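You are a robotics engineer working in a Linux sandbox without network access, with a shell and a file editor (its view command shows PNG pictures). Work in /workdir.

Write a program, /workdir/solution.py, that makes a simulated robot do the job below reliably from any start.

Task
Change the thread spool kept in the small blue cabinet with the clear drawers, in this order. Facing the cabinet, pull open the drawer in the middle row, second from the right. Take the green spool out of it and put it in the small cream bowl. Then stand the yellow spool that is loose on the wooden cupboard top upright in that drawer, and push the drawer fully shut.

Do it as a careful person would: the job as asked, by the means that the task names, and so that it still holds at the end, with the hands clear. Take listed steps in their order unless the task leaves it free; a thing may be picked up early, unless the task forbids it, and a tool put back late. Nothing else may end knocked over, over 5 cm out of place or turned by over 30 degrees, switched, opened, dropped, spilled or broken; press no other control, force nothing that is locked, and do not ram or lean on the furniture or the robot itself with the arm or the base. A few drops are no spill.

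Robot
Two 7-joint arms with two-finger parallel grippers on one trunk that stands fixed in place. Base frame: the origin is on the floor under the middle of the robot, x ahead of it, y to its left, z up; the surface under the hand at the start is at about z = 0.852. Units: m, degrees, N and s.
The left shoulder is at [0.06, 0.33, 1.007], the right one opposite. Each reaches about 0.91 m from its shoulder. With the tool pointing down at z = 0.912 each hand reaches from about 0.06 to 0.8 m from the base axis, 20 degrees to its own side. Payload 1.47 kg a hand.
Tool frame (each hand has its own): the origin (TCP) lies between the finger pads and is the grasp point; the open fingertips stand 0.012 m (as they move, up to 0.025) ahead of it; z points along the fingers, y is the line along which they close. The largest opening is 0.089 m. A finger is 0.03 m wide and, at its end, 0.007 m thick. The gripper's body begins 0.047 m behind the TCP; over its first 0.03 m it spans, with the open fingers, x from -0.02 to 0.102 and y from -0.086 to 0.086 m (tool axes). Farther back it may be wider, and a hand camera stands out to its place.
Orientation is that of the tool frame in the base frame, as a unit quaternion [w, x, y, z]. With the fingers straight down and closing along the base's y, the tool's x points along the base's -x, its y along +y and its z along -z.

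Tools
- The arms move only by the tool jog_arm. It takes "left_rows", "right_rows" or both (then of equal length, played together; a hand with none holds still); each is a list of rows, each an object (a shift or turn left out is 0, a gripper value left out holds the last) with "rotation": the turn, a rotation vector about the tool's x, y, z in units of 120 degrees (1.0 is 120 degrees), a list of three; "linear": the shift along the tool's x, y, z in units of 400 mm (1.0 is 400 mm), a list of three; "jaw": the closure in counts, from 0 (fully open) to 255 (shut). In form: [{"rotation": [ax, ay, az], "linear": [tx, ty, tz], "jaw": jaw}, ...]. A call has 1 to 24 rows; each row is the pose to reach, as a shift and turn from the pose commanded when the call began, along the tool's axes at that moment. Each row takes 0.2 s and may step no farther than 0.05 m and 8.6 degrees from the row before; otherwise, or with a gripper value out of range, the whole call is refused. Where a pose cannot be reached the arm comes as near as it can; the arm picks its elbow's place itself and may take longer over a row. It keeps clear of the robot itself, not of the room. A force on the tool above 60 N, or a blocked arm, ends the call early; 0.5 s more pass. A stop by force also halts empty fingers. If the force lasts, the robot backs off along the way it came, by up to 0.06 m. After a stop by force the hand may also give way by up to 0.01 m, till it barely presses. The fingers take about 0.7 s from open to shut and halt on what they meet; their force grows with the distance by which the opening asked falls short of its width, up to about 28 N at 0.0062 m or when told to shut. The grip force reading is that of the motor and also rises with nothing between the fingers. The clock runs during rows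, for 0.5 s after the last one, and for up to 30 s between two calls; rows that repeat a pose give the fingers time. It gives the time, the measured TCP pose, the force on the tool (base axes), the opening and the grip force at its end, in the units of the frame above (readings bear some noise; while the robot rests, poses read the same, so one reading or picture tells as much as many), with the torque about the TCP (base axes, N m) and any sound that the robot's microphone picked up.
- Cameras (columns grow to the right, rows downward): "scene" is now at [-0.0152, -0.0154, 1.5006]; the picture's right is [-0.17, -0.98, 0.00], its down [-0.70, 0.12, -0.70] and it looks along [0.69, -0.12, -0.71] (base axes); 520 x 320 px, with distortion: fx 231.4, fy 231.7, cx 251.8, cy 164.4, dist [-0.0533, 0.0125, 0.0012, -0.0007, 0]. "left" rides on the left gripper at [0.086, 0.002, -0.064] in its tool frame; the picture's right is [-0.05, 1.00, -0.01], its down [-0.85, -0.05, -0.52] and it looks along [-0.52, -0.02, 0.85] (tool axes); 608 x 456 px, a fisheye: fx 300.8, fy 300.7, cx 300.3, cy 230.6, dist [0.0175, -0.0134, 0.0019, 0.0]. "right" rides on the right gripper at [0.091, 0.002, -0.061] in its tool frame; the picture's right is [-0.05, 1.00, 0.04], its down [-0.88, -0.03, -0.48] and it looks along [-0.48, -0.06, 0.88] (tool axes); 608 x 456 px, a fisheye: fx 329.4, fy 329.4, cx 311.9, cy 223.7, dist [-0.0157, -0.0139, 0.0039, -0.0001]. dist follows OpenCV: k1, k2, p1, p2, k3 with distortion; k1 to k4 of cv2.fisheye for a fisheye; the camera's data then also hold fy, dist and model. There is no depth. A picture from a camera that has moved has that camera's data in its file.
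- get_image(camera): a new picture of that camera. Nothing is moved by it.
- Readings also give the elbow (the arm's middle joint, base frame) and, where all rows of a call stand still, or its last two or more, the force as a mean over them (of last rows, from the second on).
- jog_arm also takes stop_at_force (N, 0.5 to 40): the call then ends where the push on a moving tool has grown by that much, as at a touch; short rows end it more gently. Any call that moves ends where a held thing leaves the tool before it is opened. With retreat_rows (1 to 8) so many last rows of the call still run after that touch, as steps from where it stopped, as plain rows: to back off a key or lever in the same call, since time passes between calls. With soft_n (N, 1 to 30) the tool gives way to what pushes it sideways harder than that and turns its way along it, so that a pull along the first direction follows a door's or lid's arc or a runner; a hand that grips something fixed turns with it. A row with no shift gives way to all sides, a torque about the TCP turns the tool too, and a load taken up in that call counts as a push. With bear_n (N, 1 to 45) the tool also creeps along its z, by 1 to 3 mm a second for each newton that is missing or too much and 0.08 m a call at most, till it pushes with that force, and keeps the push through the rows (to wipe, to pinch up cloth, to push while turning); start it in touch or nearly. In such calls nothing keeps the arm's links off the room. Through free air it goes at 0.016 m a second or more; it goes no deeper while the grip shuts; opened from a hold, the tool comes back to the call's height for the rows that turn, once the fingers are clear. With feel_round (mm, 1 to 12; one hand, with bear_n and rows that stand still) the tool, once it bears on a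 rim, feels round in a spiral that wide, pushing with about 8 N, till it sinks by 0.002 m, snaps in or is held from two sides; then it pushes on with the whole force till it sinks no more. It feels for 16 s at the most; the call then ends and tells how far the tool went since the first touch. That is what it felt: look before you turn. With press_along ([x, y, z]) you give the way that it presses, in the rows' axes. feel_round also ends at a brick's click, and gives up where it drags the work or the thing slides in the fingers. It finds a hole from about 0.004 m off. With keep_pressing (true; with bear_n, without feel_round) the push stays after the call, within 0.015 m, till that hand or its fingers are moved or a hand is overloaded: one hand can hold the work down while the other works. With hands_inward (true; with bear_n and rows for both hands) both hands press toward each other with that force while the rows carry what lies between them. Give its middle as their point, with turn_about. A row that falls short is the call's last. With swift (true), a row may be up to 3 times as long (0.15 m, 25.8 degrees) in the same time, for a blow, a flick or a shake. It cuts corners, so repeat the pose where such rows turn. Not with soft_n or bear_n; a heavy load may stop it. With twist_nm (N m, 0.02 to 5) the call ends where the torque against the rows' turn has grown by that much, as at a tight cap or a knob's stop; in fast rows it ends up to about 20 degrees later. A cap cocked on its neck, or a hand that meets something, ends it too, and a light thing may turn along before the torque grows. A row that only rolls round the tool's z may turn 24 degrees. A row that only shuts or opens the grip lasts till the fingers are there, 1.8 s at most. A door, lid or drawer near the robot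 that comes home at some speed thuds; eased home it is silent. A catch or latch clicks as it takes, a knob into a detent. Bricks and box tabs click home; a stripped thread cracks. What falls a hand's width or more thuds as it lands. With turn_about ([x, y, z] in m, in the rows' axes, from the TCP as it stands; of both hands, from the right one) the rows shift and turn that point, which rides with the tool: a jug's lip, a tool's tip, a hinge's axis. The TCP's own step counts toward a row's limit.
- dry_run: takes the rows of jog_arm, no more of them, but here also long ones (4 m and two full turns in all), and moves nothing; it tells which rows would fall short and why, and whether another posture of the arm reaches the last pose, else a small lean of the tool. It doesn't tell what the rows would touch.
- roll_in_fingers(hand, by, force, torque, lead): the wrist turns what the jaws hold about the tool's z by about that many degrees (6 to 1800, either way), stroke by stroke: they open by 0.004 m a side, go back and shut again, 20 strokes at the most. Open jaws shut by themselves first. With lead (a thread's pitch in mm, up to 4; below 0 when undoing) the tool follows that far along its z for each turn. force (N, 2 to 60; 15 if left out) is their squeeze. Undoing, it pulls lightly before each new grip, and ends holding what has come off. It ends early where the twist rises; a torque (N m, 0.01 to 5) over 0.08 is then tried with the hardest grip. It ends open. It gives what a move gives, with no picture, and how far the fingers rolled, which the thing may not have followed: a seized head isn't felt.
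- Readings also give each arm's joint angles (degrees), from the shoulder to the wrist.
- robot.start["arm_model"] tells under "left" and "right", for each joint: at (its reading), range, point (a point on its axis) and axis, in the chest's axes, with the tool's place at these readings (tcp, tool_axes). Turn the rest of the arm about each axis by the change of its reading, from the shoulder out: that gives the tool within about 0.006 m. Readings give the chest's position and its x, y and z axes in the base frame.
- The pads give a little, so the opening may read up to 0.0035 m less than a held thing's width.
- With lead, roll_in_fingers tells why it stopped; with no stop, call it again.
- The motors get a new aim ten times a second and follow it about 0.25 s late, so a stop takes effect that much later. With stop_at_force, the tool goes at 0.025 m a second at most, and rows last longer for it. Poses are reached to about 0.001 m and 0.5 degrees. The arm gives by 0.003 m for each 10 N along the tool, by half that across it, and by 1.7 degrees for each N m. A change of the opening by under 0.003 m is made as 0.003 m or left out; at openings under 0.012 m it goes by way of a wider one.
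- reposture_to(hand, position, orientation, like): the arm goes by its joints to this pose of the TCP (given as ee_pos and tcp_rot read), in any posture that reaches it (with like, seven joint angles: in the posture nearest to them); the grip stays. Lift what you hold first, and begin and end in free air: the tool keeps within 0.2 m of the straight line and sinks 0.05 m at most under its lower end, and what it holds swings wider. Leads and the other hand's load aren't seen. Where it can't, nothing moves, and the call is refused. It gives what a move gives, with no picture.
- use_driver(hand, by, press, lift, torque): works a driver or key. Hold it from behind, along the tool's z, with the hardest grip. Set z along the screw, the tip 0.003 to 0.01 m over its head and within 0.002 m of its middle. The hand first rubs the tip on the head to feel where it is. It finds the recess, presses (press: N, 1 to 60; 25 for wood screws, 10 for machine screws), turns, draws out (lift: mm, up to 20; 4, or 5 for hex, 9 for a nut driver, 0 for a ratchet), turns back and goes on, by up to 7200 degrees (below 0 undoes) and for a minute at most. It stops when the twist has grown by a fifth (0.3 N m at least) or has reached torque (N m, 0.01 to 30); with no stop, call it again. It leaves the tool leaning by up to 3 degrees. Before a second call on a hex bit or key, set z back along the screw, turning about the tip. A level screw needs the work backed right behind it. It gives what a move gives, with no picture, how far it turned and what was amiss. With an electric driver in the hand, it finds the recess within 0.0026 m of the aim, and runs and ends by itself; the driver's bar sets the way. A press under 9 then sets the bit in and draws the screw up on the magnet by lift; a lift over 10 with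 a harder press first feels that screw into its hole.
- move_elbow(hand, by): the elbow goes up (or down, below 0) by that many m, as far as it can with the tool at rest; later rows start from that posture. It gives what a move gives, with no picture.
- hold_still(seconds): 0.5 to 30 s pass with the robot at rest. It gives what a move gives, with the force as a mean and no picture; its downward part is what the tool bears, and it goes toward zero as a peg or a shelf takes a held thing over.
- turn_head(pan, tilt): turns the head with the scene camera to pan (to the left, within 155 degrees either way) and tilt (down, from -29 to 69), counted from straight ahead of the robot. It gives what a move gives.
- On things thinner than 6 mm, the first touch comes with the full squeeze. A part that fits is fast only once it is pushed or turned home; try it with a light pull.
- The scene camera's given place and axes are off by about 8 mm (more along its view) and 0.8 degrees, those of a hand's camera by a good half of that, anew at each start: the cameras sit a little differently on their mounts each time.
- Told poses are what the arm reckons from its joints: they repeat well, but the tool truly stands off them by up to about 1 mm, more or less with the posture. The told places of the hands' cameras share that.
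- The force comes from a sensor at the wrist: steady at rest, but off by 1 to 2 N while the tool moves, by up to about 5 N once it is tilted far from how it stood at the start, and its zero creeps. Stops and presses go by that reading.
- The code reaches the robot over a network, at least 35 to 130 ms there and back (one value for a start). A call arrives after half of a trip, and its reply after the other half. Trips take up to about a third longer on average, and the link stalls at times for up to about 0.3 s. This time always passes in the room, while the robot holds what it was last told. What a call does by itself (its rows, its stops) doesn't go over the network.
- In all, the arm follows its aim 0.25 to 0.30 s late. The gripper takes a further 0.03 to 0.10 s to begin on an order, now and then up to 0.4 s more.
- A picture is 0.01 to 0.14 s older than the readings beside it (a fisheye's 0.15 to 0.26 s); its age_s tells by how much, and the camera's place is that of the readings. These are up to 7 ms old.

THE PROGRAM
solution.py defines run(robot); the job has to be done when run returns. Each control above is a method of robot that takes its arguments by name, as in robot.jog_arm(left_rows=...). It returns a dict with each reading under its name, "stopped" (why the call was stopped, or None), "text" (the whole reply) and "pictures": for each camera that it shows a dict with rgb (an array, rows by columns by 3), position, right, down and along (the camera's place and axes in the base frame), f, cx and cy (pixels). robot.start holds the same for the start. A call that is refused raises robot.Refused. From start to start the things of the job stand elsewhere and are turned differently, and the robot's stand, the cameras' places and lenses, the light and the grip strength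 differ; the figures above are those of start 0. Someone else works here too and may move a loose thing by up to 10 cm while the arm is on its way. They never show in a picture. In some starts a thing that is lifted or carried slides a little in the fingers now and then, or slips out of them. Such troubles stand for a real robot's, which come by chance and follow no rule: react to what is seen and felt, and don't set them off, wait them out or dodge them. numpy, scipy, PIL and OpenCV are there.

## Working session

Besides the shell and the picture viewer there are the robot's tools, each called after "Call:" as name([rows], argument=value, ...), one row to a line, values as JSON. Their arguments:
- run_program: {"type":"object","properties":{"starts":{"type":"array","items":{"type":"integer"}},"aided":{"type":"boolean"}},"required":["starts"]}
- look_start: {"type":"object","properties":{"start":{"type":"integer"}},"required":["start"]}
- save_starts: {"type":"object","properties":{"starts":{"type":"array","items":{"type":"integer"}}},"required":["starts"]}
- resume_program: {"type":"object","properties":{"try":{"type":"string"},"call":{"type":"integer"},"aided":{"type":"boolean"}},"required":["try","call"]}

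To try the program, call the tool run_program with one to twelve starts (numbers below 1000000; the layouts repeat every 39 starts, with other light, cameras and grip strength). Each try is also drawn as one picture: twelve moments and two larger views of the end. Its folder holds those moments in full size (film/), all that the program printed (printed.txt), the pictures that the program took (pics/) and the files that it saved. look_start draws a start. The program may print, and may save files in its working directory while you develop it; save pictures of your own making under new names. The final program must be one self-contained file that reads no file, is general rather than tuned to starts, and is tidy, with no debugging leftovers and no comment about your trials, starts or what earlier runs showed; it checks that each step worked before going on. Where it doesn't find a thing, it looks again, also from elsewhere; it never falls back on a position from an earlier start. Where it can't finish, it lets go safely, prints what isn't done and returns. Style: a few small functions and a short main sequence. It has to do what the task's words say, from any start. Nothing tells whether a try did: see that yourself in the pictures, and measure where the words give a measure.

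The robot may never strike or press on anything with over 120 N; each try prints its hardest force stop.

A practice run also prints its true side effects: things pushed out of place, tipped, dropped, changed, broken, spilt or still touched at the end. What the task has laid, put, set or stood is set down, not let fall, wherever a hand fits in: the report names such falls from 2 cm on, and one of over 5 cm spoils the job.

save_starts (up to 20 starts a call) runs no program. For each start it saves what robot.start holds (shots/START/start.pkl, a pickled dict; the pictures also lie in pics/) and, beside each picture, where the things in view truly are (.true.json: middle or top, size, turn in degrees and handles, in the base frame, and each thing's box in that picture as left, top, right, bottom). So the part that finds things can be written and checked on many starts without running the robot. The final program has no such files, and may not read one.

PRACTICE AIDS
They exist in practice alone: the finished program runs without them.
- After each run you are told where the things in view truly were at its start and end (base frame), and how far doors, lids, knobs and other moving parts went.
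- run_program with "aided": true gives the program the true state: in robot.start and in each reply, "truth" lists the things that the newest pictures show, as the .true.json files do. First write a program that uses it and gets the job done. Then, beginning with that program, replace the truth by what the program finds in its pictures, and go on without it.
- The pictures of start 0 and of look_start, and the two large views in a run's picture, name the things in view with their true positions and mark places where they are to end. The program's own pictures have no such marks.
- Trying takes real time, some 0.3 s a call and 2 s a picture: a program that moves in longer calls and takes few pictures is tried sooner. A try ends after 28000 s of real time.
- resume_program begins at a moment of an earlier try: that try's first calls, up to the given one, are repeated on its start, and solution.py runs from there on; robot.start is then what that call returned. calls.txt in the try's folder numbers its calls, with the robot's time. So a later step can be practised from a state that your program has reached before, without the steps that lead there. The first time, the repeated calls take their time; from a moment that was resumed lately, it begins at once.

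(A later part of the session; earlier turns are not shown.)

View /workdir/m.png

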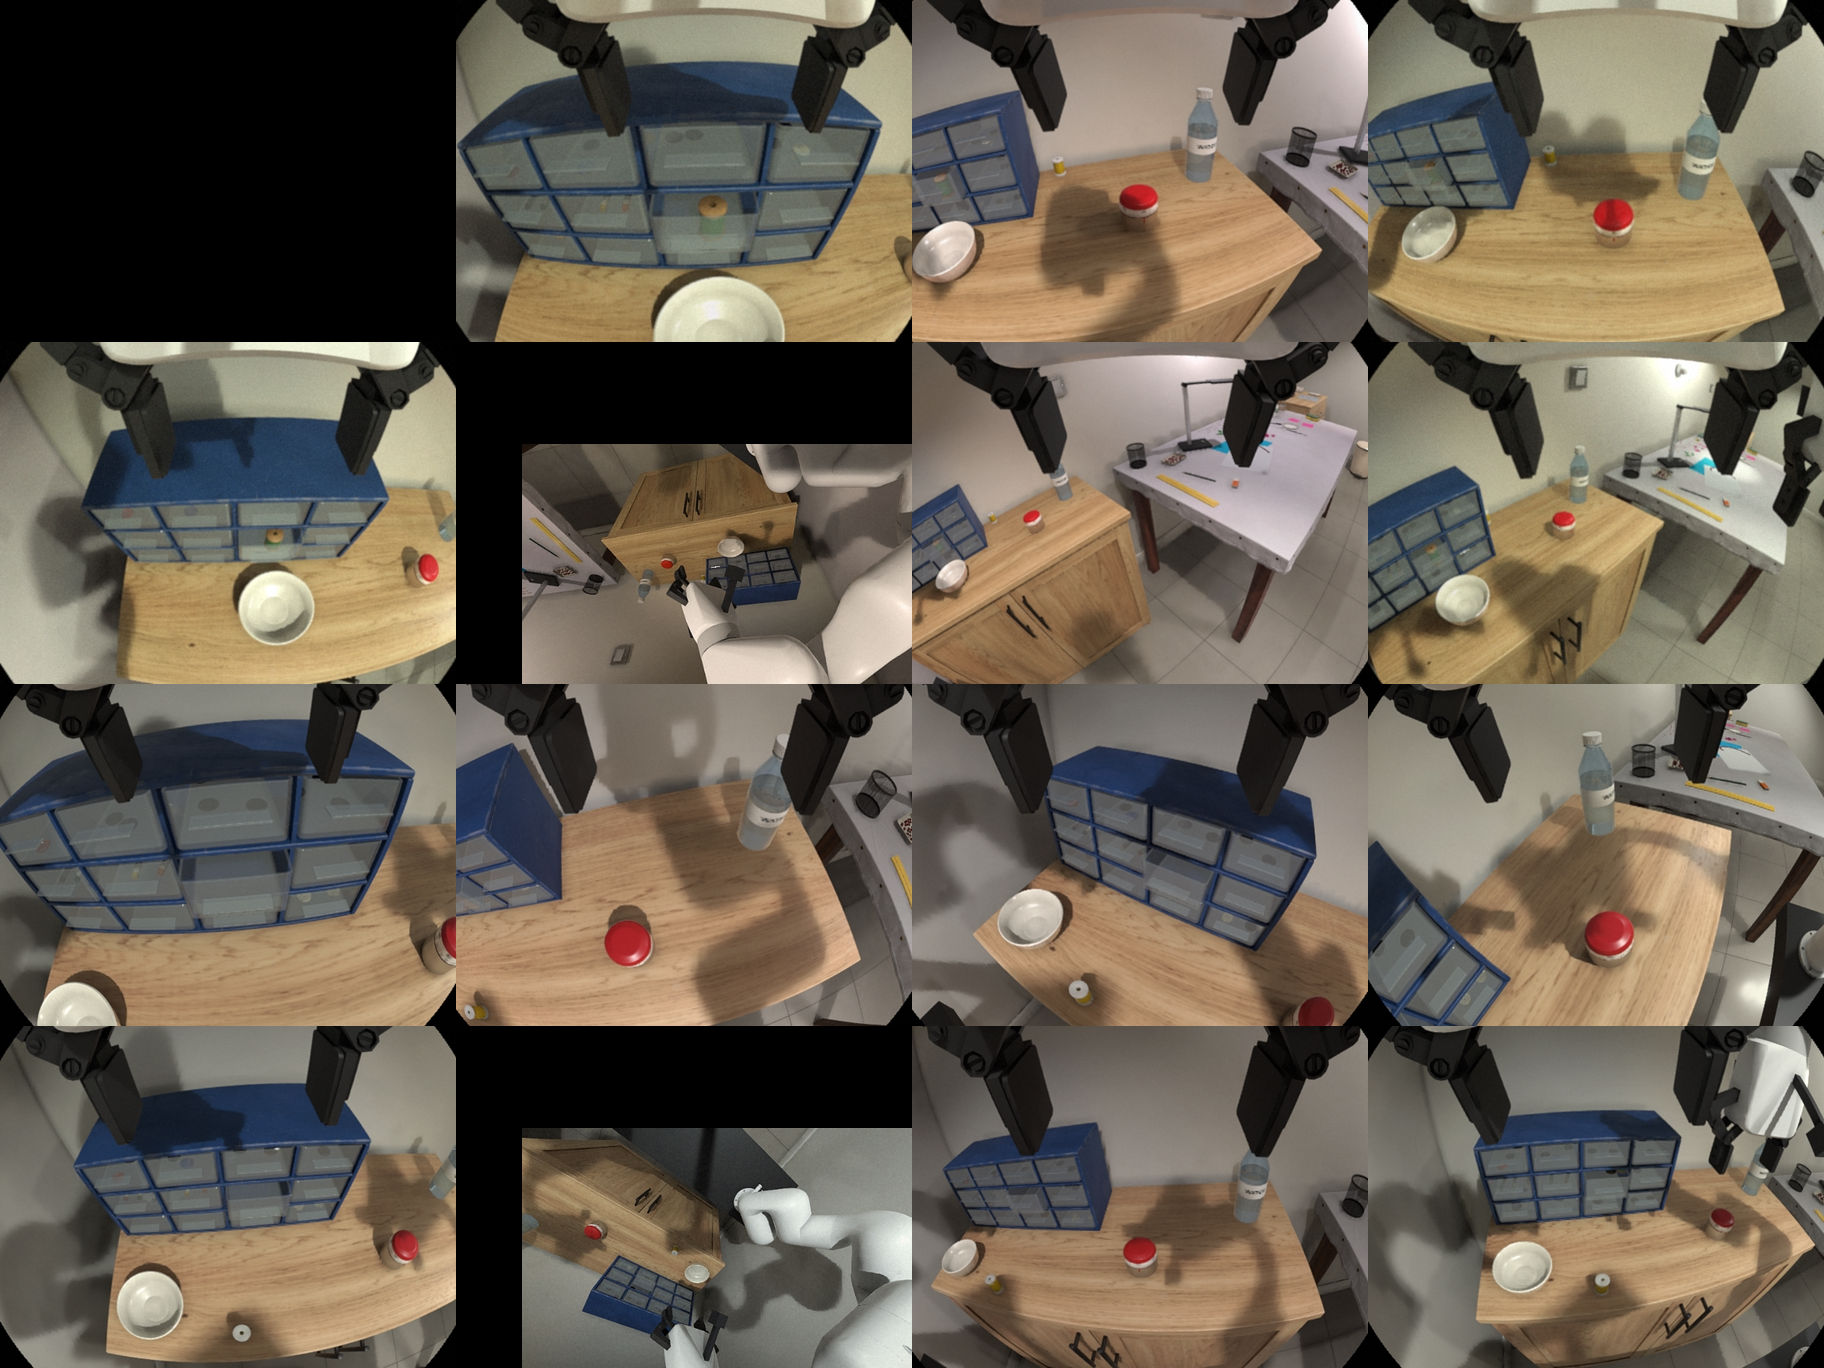

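```bash
cd /workdir && ls dev runs && cat dev/p1.py
```

```text
dev:
base.py
cam.py
e1.py
e2.py
e3.py
e4.py
hook.py
kin.py
mont.py
off.py
p1.py
p3.py
p4.py
set.py
vis0.py

runs:
003_start0
004_start35
005_start35
006_start35
007_start32
007_start8
"""Change the thread spool in the small blue cabinet.

Everything is planned in the work frame. Its origin is on the cupboard top under the middle of
the wanted drawer's shut front; x points out of the cabinet, y to the right as one faces it.
"""
import itertools
from dataclasses import dataclass, field, replace

import cv2
import numpy as np
from numpy.linalg import inv, norm
from scipy.ndimage import map_coordinates
from scipy.spatial.transform import Rotation

# The cabinet's proportions, in m at scale 1. Its place and scale are measured.
COLUMN, ROW = 0.1079, 0.0714
LEFT_END, RIGHT_END, BACK, ROOF = -0.277, 0.169, -0.175, 0.221
TRAVEL, INNER_LENGTH, INNER_HALF, WALL = 0.132, 0.153, 0.0463, 0.004
FLOOR, RIM = 0.0837, 0.139
TAB_HEIGHT, TAB_HALF, TAB_DEPTH = 0.1153, 0.0315, 0.018

WALL_GAP = 0.19  # the arms go no farther than this past the cabinet's left end
BOWL_FLOOR = 0.22  # the bowl's inner floor as a share of its height

FULL_OPENING = 0.0889
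REST = np.array([25.0, -45, 0, 110, 0, 95, -160])  # joint angles: drawn in, high, looking ahead
LEAST_GAP = 0.002
UP = np.array([0.0, 0.0, 1.0])


class Setback(Exception):
    """An attempt at a step did not work."""


@dataclass
class Spool:
    pose: np.ndarray  # of its middle, with z along its axis
    radius: float
    height: float

    @property
    def place(self):
        return self.pose[:3, 3]

    @property
    def upright(self):
        return abs(self.pose[2, 2]) > 0.9


@dataclass
class World:
    frame: np.ndarray = field(default_factory=lambda: np.eye(4))  # work frame in the base frame
    scale: float = 1.0
    drawn: float = 0.0  # how far the drawer stands out
    bowl: np.ndarray = None  # x, y, radius, height
    others: list = field(default_factory=list)  # the same for each thing to keep clear of
    spools: dict = field(default_factory=dict)  # by colour, those that are not in a hand


# ---------------------------------------------------------------- geometry

def unit(v):
    return v / (norm(v, axis=-1, keepdims=True) + 1e-12)


def stack(*columns):
    return np.stack(np.broadcast_arrays(*columns), -1).astype(float)


def grid(*axes):
    return stack(*np.meshgrid(*axes, indexing="ij")).reshape(-1, len(axes))


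def pose(place=(0, 0, 0), angles=(0, 0, 0)):
    """4 x 4 transforms from places and from turns about z, y and x in degrees."""
    place, angles = np.broadcast_arrays(place, angles)
    result = np.tile(np.eye(4), place.shape[:-1] + (1, 1))
    result[..., :3, :3] = Rotation.from_euler("ZYX", np.radians(angles)).as_matrix()
    result[..., :3, 3] = place
    return result


def moved(transform, points):
    return points @ transform[..., :3, :3].swapaxes(-1, -2) + transform[..., None, :3, 3]


def straddle(edges, width, count):
    """Pairs of points on either side of edges that are given as (from, to, across)."""
    return np.concatenate([np.linspace(a, b, count)[:, None] + np.outer([-width, width], across)
                           for a, b, across in edges]).reshape(-1, 3)


def climb(score, seeds, spread, keep=1, rounds=10):
    """Maximises a score of many guesses at once from the best seeds; gives (guess, score)."""
    rng, seeds, found = np.random.default_rng(0), np.atleast_2d(seeds), []
    marks = np.concatenate([score(part) for part in np.array_split(seeds, 1 + len(seeds) // 2000)])
    for guess in seeds[np.argsort(-marks)[:keep]]:
        shape = np.eye(len(guess))
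        for _ in range(rounds):
            steps = rng.multivariate_normal(np.zeros(len(guess)), shape, 128)
            best = steps[np.argsort(-score(guess + steps * spread))[:16]]
            guess = guess + best.mean(0) * spread
            shape = 0.3 * shape + 0.7 * best.T @ best / len(best)
        found.append((guess, score(guess[None])[0]))
    return max(found, key=lambda each: each[1])


def fingertip(opening):
    """How far the fingertips stand ahead of the TCP; the fingers swing on links."""
    return np.sqrt(0.055 ** 2 - (opening / 2 - 0.009) ** 2) - 0.030


# ---------------------------------------------------------------- seeing

class View:
    """A picture that can be read at points of the work frame."""

    def __init__(self, picture, world, arm=None):
        self.picture, self.world, self.arm = picture, world, arm
        self.told = np.eye(4)
        self.told[:3] = stack(*(picture[key] for key in ("right", "down", "along", "position")))
        self.rgb = cv2.GaussianBlur(np.float32(picture["rgb"]), (0, 0), 0.7)
        self.red, self.green, self.blue = cv2.split(np.log(self.rgb + 10))
        self.hidden = np.zeros(self.red.shape, np.uint8)
        if arm:
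            self.tool, self.opening = world.frame @ arm.tool, arm.opening
            self.hide_fingers()

    @property
    def eye(self):
        """The camera's pose in the work frame, corrected for how it sits on its mount."""
        fix = self.tool @ self.arm.mount @ inv(self.tool) if self.arm else np.eye(4)
        return inv(self.world.frame) @ fix @ self.told

    def pixels(self, points):
        lens, k = self.picture, self.picture["dist"]
        x, y, z = np.moveaxis(moved(inv(self.eye), points), -1, 0)
        off = np.hypot(x, y) + 1e-9
        if lens["model"] == "fisheye":
            radius, terms = np.arctan2(off, z), [*k[::-1], 1]
        else:
            radius, terms = off / np.maximum(z, 1e-3), [k[4], k[1], k[0], 1]
        gain = radius * np.polyval(terms, np.minimum(radius ** 2, 3)) / off
        return lens["f"] * x * gain + lens["cx"], lens["fy"] * y * gain + lens["cy"]

    def hide_fingers(self):
        """Marks the pixels that the camera's own fingers cover."""
        y, z = self.opening / 2 - 0.002, fingertip(self.opening)
        finger = np.vstack([grid([-0.017, 0.017], [y, y + 0.013], [z + 0.002]),
                            grid([-0.017, 0.017], [y, y + 0.02], [z - 0.04]),
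                            grid([-0.017, 0.017], [y - 0.01, y + 0.05], [z - 0.08])])
        for side in (1, -1):
            corners = moved(inv(self.world.frame) @ self.tool, finger * [1, side, 1])
            hull = cv2.convexHull(np.int32(stack(*self.pixels(corners))))
            cv2.fillConvexPoly(self.hidden, hull, 1)

    def reader(self, image, blur=0.0):
        """A function from points to the image's values there, NaN where they are not seen."""
        image = np.float32(image)
        image = np.where(self.hidden, np.nan, cv2.GaussianBlur(image, (0, 0), blur) if blur else image)
        return lambda points: map_coordinates(image, self.pixels(points)[::-1], order=1, cval=np.nan)

    def colour(self, name, blur=0.0):
        """A reader for how surely (0 to 1) a colour is seen, judged against the cupboard's wood."""
        top = grid(np.linspace(0.02, 0.25, 24), np.linspace(-0.25, 0.6, 80), [0]) * self.world.scale
        warm, light = (tint - np.nanpercentile(self.reader(tint)(top), 65)
                       for tint in (self.red - self.green, self.green - self.blue))
        excess = {"yellow": np.minimum(light - 0.45, 2 * (0.45 - abs(warm))) / 0.4,
                  "green": np.minimum(-warm - 0.45, light + 0.12) / 0.25,
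                  "wood": np.minimum(warm + light + 0.17, 0.35 - warm) / 0.15}[name]
        return self.reader(np.clip(0.5 + excess, 0, 1), blur)


def contrast(values, soft=1.0):
    """The mean step down from the first to the second of each pair of values."""
    return np.nan_to_num(np.arcsinh((values[..., ::2] - values[..., 1::2]) / soft)).mean(-1)


def finger_outline(opening, width):
    y, z = opening / 2, fingertip(opening)
    one = straddle([((0.015, y + 0.007, z - 0.002), (0.015, y + 0.007, z - 0.012), (0, -1, 0)),
                    ((0.0145, y + 0.003, z), (0.0145, y + 0.006, z), (-0.7, 0, -0.7)),
                    ((-0.011, y, z - 0.001), (0.011, y, z - 0.001), (0, 1, -0.5)),
                    ((-0.014, y, z - 0.004), (-0.014, y, z - 0.03), (0, 1, 0))], width, 8)
    return np.vstack([one, one * [1, -1, 1]])


def calibrate(arm, views):
    """Finds how a hand's camera is shifted on its mount from where it sees the black fingers."""
    for view in views:
        view.hidden[:] = 0
    for width, spread in ((0.005, 0.007), (0.002, 0.003), (0.0006, 0.001)):
        parts = [(view.reader(view.rgb.max(2), 800 * width), inv(view.world.frame) @ view.tool,
                  finger_outline(view.opening, width)) for view in views]

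        def score(shifts):
            return sum(contrast(read(moved(tool, outline - shifts[:, None])), 10)
                       for read, tool, outline in parts)

        arm.mount = pose(climb(score, np.zeros(3), spread)[0]) @ arm.mount
    for view in views:
        view.hide_fingers()


def drawer_outlines(width):
    """Pairs (blue frame, clear front) round the drawers, less the two an open drawer blurs."""
    y, low, high = 0.0492, 0.0803, 0.1403
    one = straddle([((0, -0.04, low), (0, 0.04, low), UP),
                    ((0, -0.04, high), (0, 0.04, high), -UP),
                    ((0, -y, 0.09), (0, -y, 0.13), (0, 1, 0)),
                    ((0, y, 0.09), (0, y, 0.13), (0, -1, 0))], width, 4)
    return np.vstack([one + (-WALL, column * COLUMN, row * ROW)
                      for column in (-2, -1, 0, 1) for row in (-1, 0, 1) if column or row == 1])


def cabinet_sketch():
    """A few pairs (blue, not blue) that tell the cabinet from afar."""
    pairs = []
    for y in np.arange(-2, 2) * COLUMN:
        pairs += [(-0.03, y, ROOF), (0, y, 0.175), (BACK + 0.03, y, ROOF), (BACK, y, ROOF + 0.04),
                  (0, y, 0.005), (0.04, y, 0)]
        for z in 0.039 + np.arange(3) * ROW:
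            pairs += [(0, y - COLUMN / 2, z - ROW / 2), (0, y, z), (0, y + COLUMN / 2, z), (0, y, z)]
    for y, out in ((LEFT_END, -0.04), (RIGHT_END, 0.04)):
        for x, z in ((-0.13, ROOF), (-0.05, ROOF), (0, 0.146), (0, 0.075)):
            pairs += [(x, y - out / (2 if x else 8), z), (x if x else 0.02, y + out, z + 0.02)]
    return np.array(pairs)


def placed(guesses, points):
    """The cabinet's points for guesses of (x, y, z, turn, scale)."""
    frames = pose(guesses[:, :3], stack(guesses[:, 3], 0, 0))
    return moved(frames, points * guesses[:, 4, None, None])


def spot_cabinet(world, views):
    """Sets the work frame roughly, by a search of all the space before the robot."""
    world.frame = np.eye(4)
    masks = [view.blue - view.red - np.median(view.blue - view.red) > 0.38 for view in views]
    space = grid(np.arange(0.2, 1.3, 0.025), np.arange(-1, 1, 0.025), np.arange(0.8, 1.15, 0.025))
    votes = sum(np.nan_to_num(view.reader(mask, 10)(space)) ** 0.5 for view, mask in zip(views, masks))
    rng, weight = np.random.default_rng(0), np.float64(votes) ** 8 + 1e-12
    middles = space[rng.choice(len(space), 40000, p=weight / weight.sum())]
    facing = np.degrees(np.arctan2(middles[:, 1], middles[:, 0])) + 180
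    guess = stack(*middles.T, facing + rng.uniform(-35, 35, 40000), rng.uniform(0.82, 1.1, 40000))
    guess[:, :3] = placed(guess, np.array([[0.05, 0.054, -0.18]]))[:, 0]
    for blur, spread, keep in ((4, 0.015, 12), (1.5, 0.006, 1)):
        readers = [view.reader(mask, blur * (2 if view.arm else 1)) for view, mask in zip(views, masks)]

        def score(guesses, sketch=cabinet_sketch()):
            points = placed(guesses, sketch)
            return sum(contrast(read(points), 0.2) for read in readers)

        guess, _ = climb(score, guess, spread * np.array([1, 1, 1, 300, 2]), keep)
    world.frame, world.scale = pose(guess[:3], (guess[3], 0, 0)), guess[4]


def fit_cabinet(world, views):
    """Refines the work frame, the scale and one hand camera's tilt; tells how well they fit."""
    tools = [inv(world.frame) @ view.tool for view in views]
    guess = np.array([0, 0, 0, 0, world.scale, 0, 0, 0])
    for width, blur, tilt in ((0.004, 2.0, 0.0), (0.002, 0.8, 0.2), (0.0012, 0.0, 0.1)):
        readers, outlines = [view.reader(-view.rgb[..., 0], blur) for view in views], drawer_outlines(width)

        def score(guesses):
            points, untilt = placed(guesses, outlines), inv(pose(angles=guesses[:, 5:]))
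            return np.mean([contrast(read(moved(tool @ untilt @ inv(tool), points)), 15)
                            for read, tool in zip(readers, tools)], 0) - 0.01 * (guesses[:, 5:] ** 2).sum(1)

        guess, _ = climb(score, guess, [width] * 3 + [150 * width, 2 * width] + [tilt] * 3, rounds=16)
    world.frame, world.scale = world.frame @ pose(guess[:3], (guess[3], 0, 0)), guess[4]
    views[0].arm.mount = pose(angles=guess[5:]) @ views[0].arm.mount
```

```bash
cd /workdir && cat dev/p3.py dev/p4.py dev/e4.py dev/hook.py dev/off.py
```

```text
# ---------------------------------------------------------------- planning

def solids(world):
    """The room as boxes (low corner, high corner) and rings (x, y, inner, outer, height)."""
    front, side = world.drawn / world.scale, INNER_HALF + WALL
    rear = front - INNER_LENGTH - WALL
    boxes = [((-9, -9, -9), (9, 9, 0)),
             ((-9, -9, 0), (BACK, 9, 9)),
             ((-9, -9, 0), (9, LEFT_END - WALL_GAP, 9)),
             ((BACK, LEFT_END, 0), (0, -side, ROOF)),
             ((BACK, side, 0), (0, RIGHT_END, ROOF)),
             ((BACK, -side, 0), (0, side, FLOOR)),
             ((BACK, -side, RIM), (0, side, ROOF)),
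             ((rear, -side, FLOOR - WALL), (front, side, FLOOR)),
             ((rear, -side, FLOOR), (front, -INNER_HALF, RIM)),
             ((rear, INNER_HALF, FLOOR), (front, side, RIM)),
             ((front - WALL, -side, FLOOR), (front, side, RIM))]
    for x, left, right, row in ((front, -TAB_HALF, TAB_HALF, 0),
                                (0, LEFT_END, TAB_HALF - COLUMN, 0), (0, COLUMN - TAB_HALF, RIGHT_END, 0),
                                (0, LEFT_END, RIGHT_END, -1), (0, LEFT_END, RIGHT_END, 1)):
        z = TAB_HEIGHT + row * ROW
        boxes.append(((x, left, z - 0.002), (x + TAB_DEPTH, min(right, COLUMN + TAB_HALF), z + 0.002)))
    rings = [(x, y, -radius, radius, height) for x, y, radius, height in world.others]
    rings += [(*s.place[:2], -0.03, 0.03, s.place[2] + 0.03) for s in world.spools.values()]
    if world.bowl is not None:
        x, y, radius, height = world.bowl
        rings += [(x, y, inner * radius, radius + 0.003, level * height)
                  for inner, level in ((-1, BOWL_FLOOR), (0.5, 0.4), (0.68, 0.65), (0.84, 1.1))]
    return np.array(boxes) * world.scale, rings


def clearance(world, transforms, balls):
    """The least gap between the room and balls (x, y, z, radius) carried by each transform."""
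    x, y, z = np.float32(np.moveaxis(moved(transforms, balls[..., :3]), -1, 0)).copy()
    boxes, rings = solids(world)
    least = np.full(x.shape, np.float32(9))

    def beyond(values, low, high):
        return (values - np.clip(values, float(low), float(high))) ** 2

    for low, high in boxes:
        least = np.minimum(least, sum(map(beyond, (x, y, z), low, high)))
    for cx, cy, inner, outer, height in rings:
        least = np.minimum(least, beyond(np.hypot(x - float(cx), y - float(cy)), inner, outer) + beyond(z, 0, height))
    return (np.sqrt(least) - balls[..., 3]).min(-1)


def balls_of(*groups):
    return np.vstack([stack(*np.atleast_2d(points).T, radius) for points, radius in groups])


class Arm:
    """One arm: its readings in the work frame, its shape, its kinematics and its plain moves."""

    def __init__(self, robot, name, state, world):
        self.robot, self.name, self.state, self.world = robot, name, state, world
        self.model = {key: np.array(value) for key, value in robot.start["arm_model"][name].items()}
        self.mount = np.eye(4)  # correction of the camera's told pose, in tool axes
        self.told_eye = inv(self.tool) @ View(robot.start["pictures"][name], world).eye
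        self.load = None  # the spool in the hand, in tool axes

    @property
    def tool(self):
        result = pose(self.state[self.name + "_ee_pos"])
        result[:3, :3] = Rotation.from_quat(np.roll(self.state[self.name + "_tcp_rot"], -1)).as_matrix()
        return inv(self.world.frame) @ result

    @property
    def joints(self):
        return np.array(self.state[self.name + "_joint angles"])

    @property
    def opening(self):
        return self.state[self.name + "_opening"]

    def hand(self, opening, load=None):
        """Fingers, gripper, camera and a held spool as balls in tool axes."""
        links = [(0, 0.008, -0.045), (0, 0.017, -0.057), (0, 0.025, -0.062),
                 (0, 0.034, -0.065), (0, 0.042, -0.068), (0, 0.038, -0.078)]
        finger = balls_of((grid([-0.012, 0.012], [0.0035], np.linspace(-0.036, -0.003, 8)), 0.0035),
                          (grid([-0.006, 0, 0.006], [0.0035], [-0.003]), 0.0035),
                          (grid([-0.005, 0.005], [0.0075], np.linspace(-0.04, -0.013, 5)), 0.005),
                          (grid([-0.005, 0.005], [0.008], [-0.05, -0.06]), 0.009),
                          (links, 0.007)) + (0, opening / 2, fingertip(opening), 0)
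        camera = (self.mount @ self.told_eye @ (0, 0, -0.0125, 1))[:3]
        body = [(grid([-0.011, 0.011], np.linspace(-0.04, 0.04, 7), [-0.056, -0.07]), 0.011),
                (grid([0], [-0.018, 0.018], [-0.1, -0.125]), 0.032),
                (grid([0], [0], [-0.15, -0.18]), 0.042),
                (grid([-0.049], [-0.01, 0.01], np.linspace(-0.111, -0.082, 4)), 0.008),
                (np.linspace(camera, (0.033, 0, -0.115), 7), 0.007), (camera, 0.021)]
        if load:
            core = grid([0], [0], np.linspace(-1, 1, 3) * (load.height - load.radius) / 2)
            body.append((moved(load.pose, core), load.radius))
        return np.vstack([finger, finger * (1, -1, 1, 1), balls_of(*body)])

    def forward(self, joints):
        """Tool poses, and a point on and the direction of each joint's axis, for rows of angles."""
        model, points, axes = self.model, [], []
        link = np.tile(inv(self.world.frame) @ pose(self.state["chest position"]), (len(joints), 1, 1))
        for point, axis, angles in zip(model["point"], unit(model["axis"]), (joints - model["at"]).T):
            points.append(moved(link, point[None])[:, 0])
            axes.append(link[:, :3, :3] @ axis)
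            link[:, :3, :3] @= Rotation.from_rotvec(np.outer(np.radians(angles), axis)).as_matrix()
            link[:, :3, 3] = points[-1] - link[:, :3, :3] @ point
        tool = pose(model["tcp"])
        tool[:3, :3] = model["tool_axes"].T
        return link @ tool, np.stack(points, 1), np.stack(axes, 1)

    def solve(self, goals, joints=None):
        """Joint angles for tool poses, with the elbow up, and whether each pose is reached."""
        low, high = (self.model["range"] + (7, -7)).T
        low[3] = 22
        if joints is None:
            wrists = (self.world.frame @ goals @ (0, 0, -0.2, 1))[:, :3] - self.model["point"][0]
            joints = np.tile([0.0, 0, 0, 100, 0, 80, 0], (len(goals), 1))
            joints[:, 0] = np.degrees(np.arctan2(wrists[:, 1], wrists[:, 0])) * self.model["axis"][0, 2]
            tools, _, axes = self.forward(joints)
            now, wanted = tools[:, :3, 1], goals[:, :3, 1]
            joints[:, 6] = np.degrees(np.arctan2((np.cross(now, wanted) * axes[:, 6]).sum(1),
                                                 (now * wanted).sum(1)))
        joints, busy = np.clip(joints, low, high), np.arange(len(goals))
        for _ in range(30):
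            tools, points, axes = self.forward(joints[busy])
            turn = Rotation.from_matrix(goals[busy, :3, :3] @ tools[:, :3, :3].swapaxes(1, 2))
            error = np.hstack([goals[busy, :3, 3] - tools[:, :3, 3], 0.2 * turn.as_rotvec()])
            slopes = np.concatenate([np.cross(axes, tools[:, None, :3, 3] - points), 0.2 * axes], 2)
            ease = np.where((joints[busy] > low) & (joints[busy] < high), (1, 1, 0.1, 1, 1, 1, 1), 0.002)
            eased = slopes * ease[..., None]
            step = eased @ np.linalg.solve(slopes.swapaxes(1, 2) @ eased + 1e-5 * np.eye(6), error[..., None])
            step = np.degrees(step[..., 0])
            joints[busy] = np.clip(joints[busy] + step / np.maximum(1, abs(step).max(1)[:, None] / 15), low, high)
            busy = busy[norm(error, axis=1) > 3e-4]
            if not len(busy):
                break
        return joints, ~np.isin(np.arange(len(goals)), busy)

    def limbs(self, joints):
        """The arm from the elbow to the gripper as balls, for rows of angles."""
        tools, points, axes = self.forward(joints)
        elbow, wrist, along = points[:, 3], points[:, 4], tools[:, :3, 2]
        forearm = axes[:, 4] * ((elbow - wrist) * axes[:, 4]).sum(1)[:, None]
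        parts = [(elbow, 0.1), (wrist, 0.07), (points[:, 6] - 0.08 * along, 0.06), (points[:, 6], 0.045)]
        parts += [(wrist + share * forearm, 0.06) for share in (0.2, 0.4, 0.6, 0.8, 1)]
        return np.stack([stack(*middle.T, radius) for middle, radius in parts], 1)

    def move(self, control, **arguments):
        """Calls a control; tells whether it ran to its end, and notices a lost spool."""
        self.state.update(getattr(self.robot, control)(**arguments))
        if self.load and self.state["stopped"]:
            self.state.update(self.robot.hold_still(seconds=0.5), stopped=self.state["stopped"])
        if self.load and self.opening < self.load.radius:
            self.load = None
            raise Setback("the spool slipped out of the fingers")
        return not self.state["stopped"]

    def grip(self, opening):
        self.move("jog_arm", **{self.name + "_rows": [{"jaw": round(255 * (1 - opening / FULL_OPENING))}]})

    def glide(self, goal, step=0.02, **limits):
        """Moves the tool in a straight line; tells whether it got there without a stop."""
        while True:
            change = inv(self.tool) @ goal
            shift, turn = change[:3, 3], np.degrees(Rotation.from_matrix(change[:3, :3]).as_rotvec())
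            count = 1 + int(max(norm(shift) / step, norm(turn) / 6))
            rows = [{"linear": (share * shift / 0.4).tolist(), "rotation": (share * turn / 120).tolist()}
                    for share in np.arange(1, count + 1) / count]
            through = self.move("jog_arm", **{self.name + "_rows": rows[:24]}, **limits)
            if count <= 24 or not through:
                return through
            step *= 1.2

    def swing(self, joints):
        """Moves by the joints, in stages short enough for the robot to accept."""
        count = 1 + int((abs(joints - self.joints) / (45, 60, 60, 70, 60, 60, 360)).max())
        stages = np.linspace(self.joints, joints, count + 1)[1:]
        for stage, tool in zip(stages, self.world.frame @ self.forward(stages)[0]):
            turn = np.roll(Rotation.from_matrix(tool[:3, :3]).as_quat(), 1)
            try:
                through = self.move("reposture_to", hand=self.name, position=tool[:3, 3].tolist(),
                                    orientation=turn.tolist(), like=stage.tolist())
            except self.robot.Refused as refusal:
                raise Setback(str(refusal)) from refusal
            if not through:
                raise Setback(self.state["stopped"])

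    def travel(self, joints):
        """Goes to a posture by the lowest of a few arched ways that keeps clear of the room."""
        ways, gaps = [], []
        for first, last in ((0, 0), (0, 12), (12, 0), (12, 12), (0, 25), (25, 0), (25, 25), (40, 40)):
            lifted = [end - lift * np.eye(7)[1] for end, lift in ((self.joints, first), (joints, last)) if lift]
            ways.append([*lifted, joints])
            passed = np.vstack([np.linspace(a, b, 40) for a, b in zip([self.joints, *lifted], ways[-1])])
            gaps.append(min(clearance(self.world, self.forward(passed)[0], self.hand(self.opening, self.load)).min(),
                            clearance(self.world, np.eye(4), self.limbs(passed)).min(), 0.025))
        for stage in ways[np.argmax(np.array(gaps) > max(gaps) - 0.002)]:
            self.swing(stage)

    def look(self):
        self.move("hold_still", seconds=0.5)
        self.state.update(self.robot.get_image(camera=self.name))
        return View(self.state["pictures"][self.name], self.world, self)


def rate(world, arm, paths, opening):
    """Marks for paths of tool poses (-inf: blocked or out of reach), and the joints at their starts."""
    gaps, joints = np.full(len(paths), 0.012), np.zeros((len(paths), 7))
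    hand, resting = arm.hand(opening), arm.partner.limbs(REST[None])[0]
    resting = np.vstack([resting, [*arm.partner.forward(REST[None])[0][0, :3] @ (0.02, 0, -0.06, 1), 0.1]])
    for stage in paths.swapaxes(0, 1)[::-1]:
        free = gaps > LEAST_GAP
        gaps[free] = np.minimum(gaps[free], clearance(world, stage[free], hand))
    latest, strain = None, np.zeros(len(paths))
    for stage in (paths[:, 0], paths[:, -1]):
        free = gaps > LEAST_GAP
        if not free.any():
            break
        angles, reached = arm.solve(stage[free], None if latest is None else latest[free])
        limbs = arm.limbs(angles)
        apart = norm(limbs[:, :, None, :3] - resting[:, :3], axis=-1) - limbs[:, :, None, 3] - resting[:, 3]
        room = np.minimum(clearance(world, np.eye(4), limbs) - 0.005, apart.min((1, 2)) - 0.04)
        gaps[free] = np.where(reached, np.minimum(gaps[free], room), 0)
        strain[free] += (np.maximum(0, 50 - angles[:, 3]) + np.maximum(0, 25 - angles[:, 5])
                         + np.maximum(0, abs(angles[:, 6]) - 160) + abs(angles[:, 2])) / 200
        if latest is None:
            joints[free] = angles
            latest = joints
    effort = abs(joints - arm.joints) @ (1, 1, 1, 1, 1, 1, 0.3) / 2000
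    return np.where(gaps > LEAST_GAP, np.log(np.maximum(gaps, LEAST_GAP)) - strain - effort, -np.inf), joints


def go(arm, joints):
    """Takes an arm to a posture, after the other one has made room."""
    if abs(arm.partner.joints - REST).max() > 15:
        arm.partner.travel(REST)
    arm.travel(joints)


def peer(world, arm, target, distance, lean=0):
    """A picture of a place from about this distance, with the tool leaning about that much."""
    turns = grid(np.arange(-60, 61, 15), np.arange(-15, 46, 10), [180])
    eye = arm.told_eye[:3, 3] + distance * unit(np.array([-0.4, 0, 1]))
    marks, joints = rate(world, arm, (pose(target, turns) @ pose(-eye))[:, None], arm.opening)
    marks -= (abs(turns[:, 0]) + 2 * abs(turns[:, 1] - lean)) / 100
    if marks.max() == -np.inf:
        return []
    go(arm, joints[marks.argmax()])
    return [arm.look()]


def find_cabinet(robot, world, arms):
    """Draws the arms in, calibrates their cameras and finds roughly where the cabinet stands."""
    views = [View(robot.start["pictures"]["scene"], world)]
    for arm in arms:
        first = View(robot.start["pictures"][arm.name], world, arm)
        arm.swing(REST)
        views += [first, arm.look()]
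        calibrate(arm, views[-2:])
    views.append(View(robot.get_image(camera="scene")["pictures"]["scene"], world))
    spot_cabinet(world, views)
    return views


def wake(robot):
    world, state = World(), dict(robot.start)
    left, right = arms = [Arm(robot, name, state, world) for name in ("left", "right")]
    left.partner, right.partner = right, left
    return world, arms
def run(robot):
    world,arms=wake(robot)
    views=find_cabinet(robot,world,arms)
    world.others=[(0,0.3,0.6,0.25)]
    for arm in arms:
        for aim in ((0.04,-0.04,0.05),(0.06,0.38,0.0)):
            views+=peer(world,arm,np.array(aim)*world.scale,0.42,-5)
        fit_cabinet(world,[v for v in views if v.arm is arm])
    world.others=[(0,0.5,0.15,0.25),(0,0,0.5,0.07)]
    for arm in arms:
        v=peer(world,arm,np.array([0.02,0,TAB_HEIGHT*world.scale]),0.22,15)
        if v: break


import pickle as _pk, time as _tm
np.set_printoptions(precision=4,suppress=True,linewidth=200)
class _Spy:
    def __init__(s,robot): s._r=robot; s.start=robot.start; s.Refused=robot.Refused; s.n=0; s.c=0; s.st=dict(robot.start); s.log=open('log.txt','w'); _pk.dump(dict(robot.start),open('start.pkl','wb'))
    def __getattr__(s,name):
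        def f(**k):
            s.c+=1
            try: o=getattr(s._r,name)(**k)
            except s._r.Refused as e:
                print(s.c,name,'REFUSED',e,file=s.log,flush=True); raise
            s.st.update(o)
            if name=='get_image':
                _pk.dump({'pic':o['pictures'][k['camera']],'cam':k['camera'],'st':{a:v for a,v in s.st.items() if a!='pictures'}},open(f"snap{s.n:02d}_{k['camera']}.pkl",'wb')); print(s.c,'SNAP',s.n,k['camera'],file=s.log); s.n+=1
            elif name!='hold_still':
                h=k.get('hand') or ('left' if 'left_rows' in k else 'right'); rows=k.get(h+'_rows',[{}])
                print(s.c,o['clock'],name[:6],h[0],{a:v for a,v in k.items() if a.startswith(('stop','soft','bear'))} or '',rows[-1].get('jaw',''),o[h+'_ee_pos'],'F',o[h+'_wrist_force'],'op',o[h+'_opening'],[round(v) for v in o[h+'_joint angles']],'dq %d'%abs(np.subtract(k['like'],o[h+'_joint angles'])).max() if 'like' in k else '',(o['stopped'] or '')[:90],[v for a,v in o.items() if 'sound' in a or 'heard' in a] or '',file=s.log,flush=True)
            return o
        return f
_run=run
def run(robot):
    global SPY
    SPY=_Spy(robot); t=_tm.process_time()
    try: _run(SPY)
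    finally: SPY.log.close(); print('cpu',round(_tm.process_time()-t))
import sys,pickle,time,json,glob; sys.path.insert(0,'/workdir/dev')
from vis0 import true_cab,cab_from,load,save,truth
exec(open('/workdir/dev/p1.py').read())
class FakeArm:
    def __init__(s,world,name): s.world=world; s.name=name; s.mount=np.eye(4)
    def at(s,st):
        q=st[s.name+'_tcp_rot']; T=pose(st[s.name+'_ee_pos']); T[:3,:3]=Rotation.from_quat([*q[1:],q[0]]).as_matrix()
        s.tool=inv(s.world.frame)@T; s.opening=st[s.name+'_opening']; return s
def cab_err(w,x):
    E=inv(pose(x[:3],(np.degrees(x[3]),0,0)))@w.frame
    return np.r_[(moved(E,np.array([[0,0,0.115*w.scale]]))[0]-[0,0,0.115*x[4]])*1000,np.degrees(E[1,0]),(w.scale/x[4]-1)*100]
```

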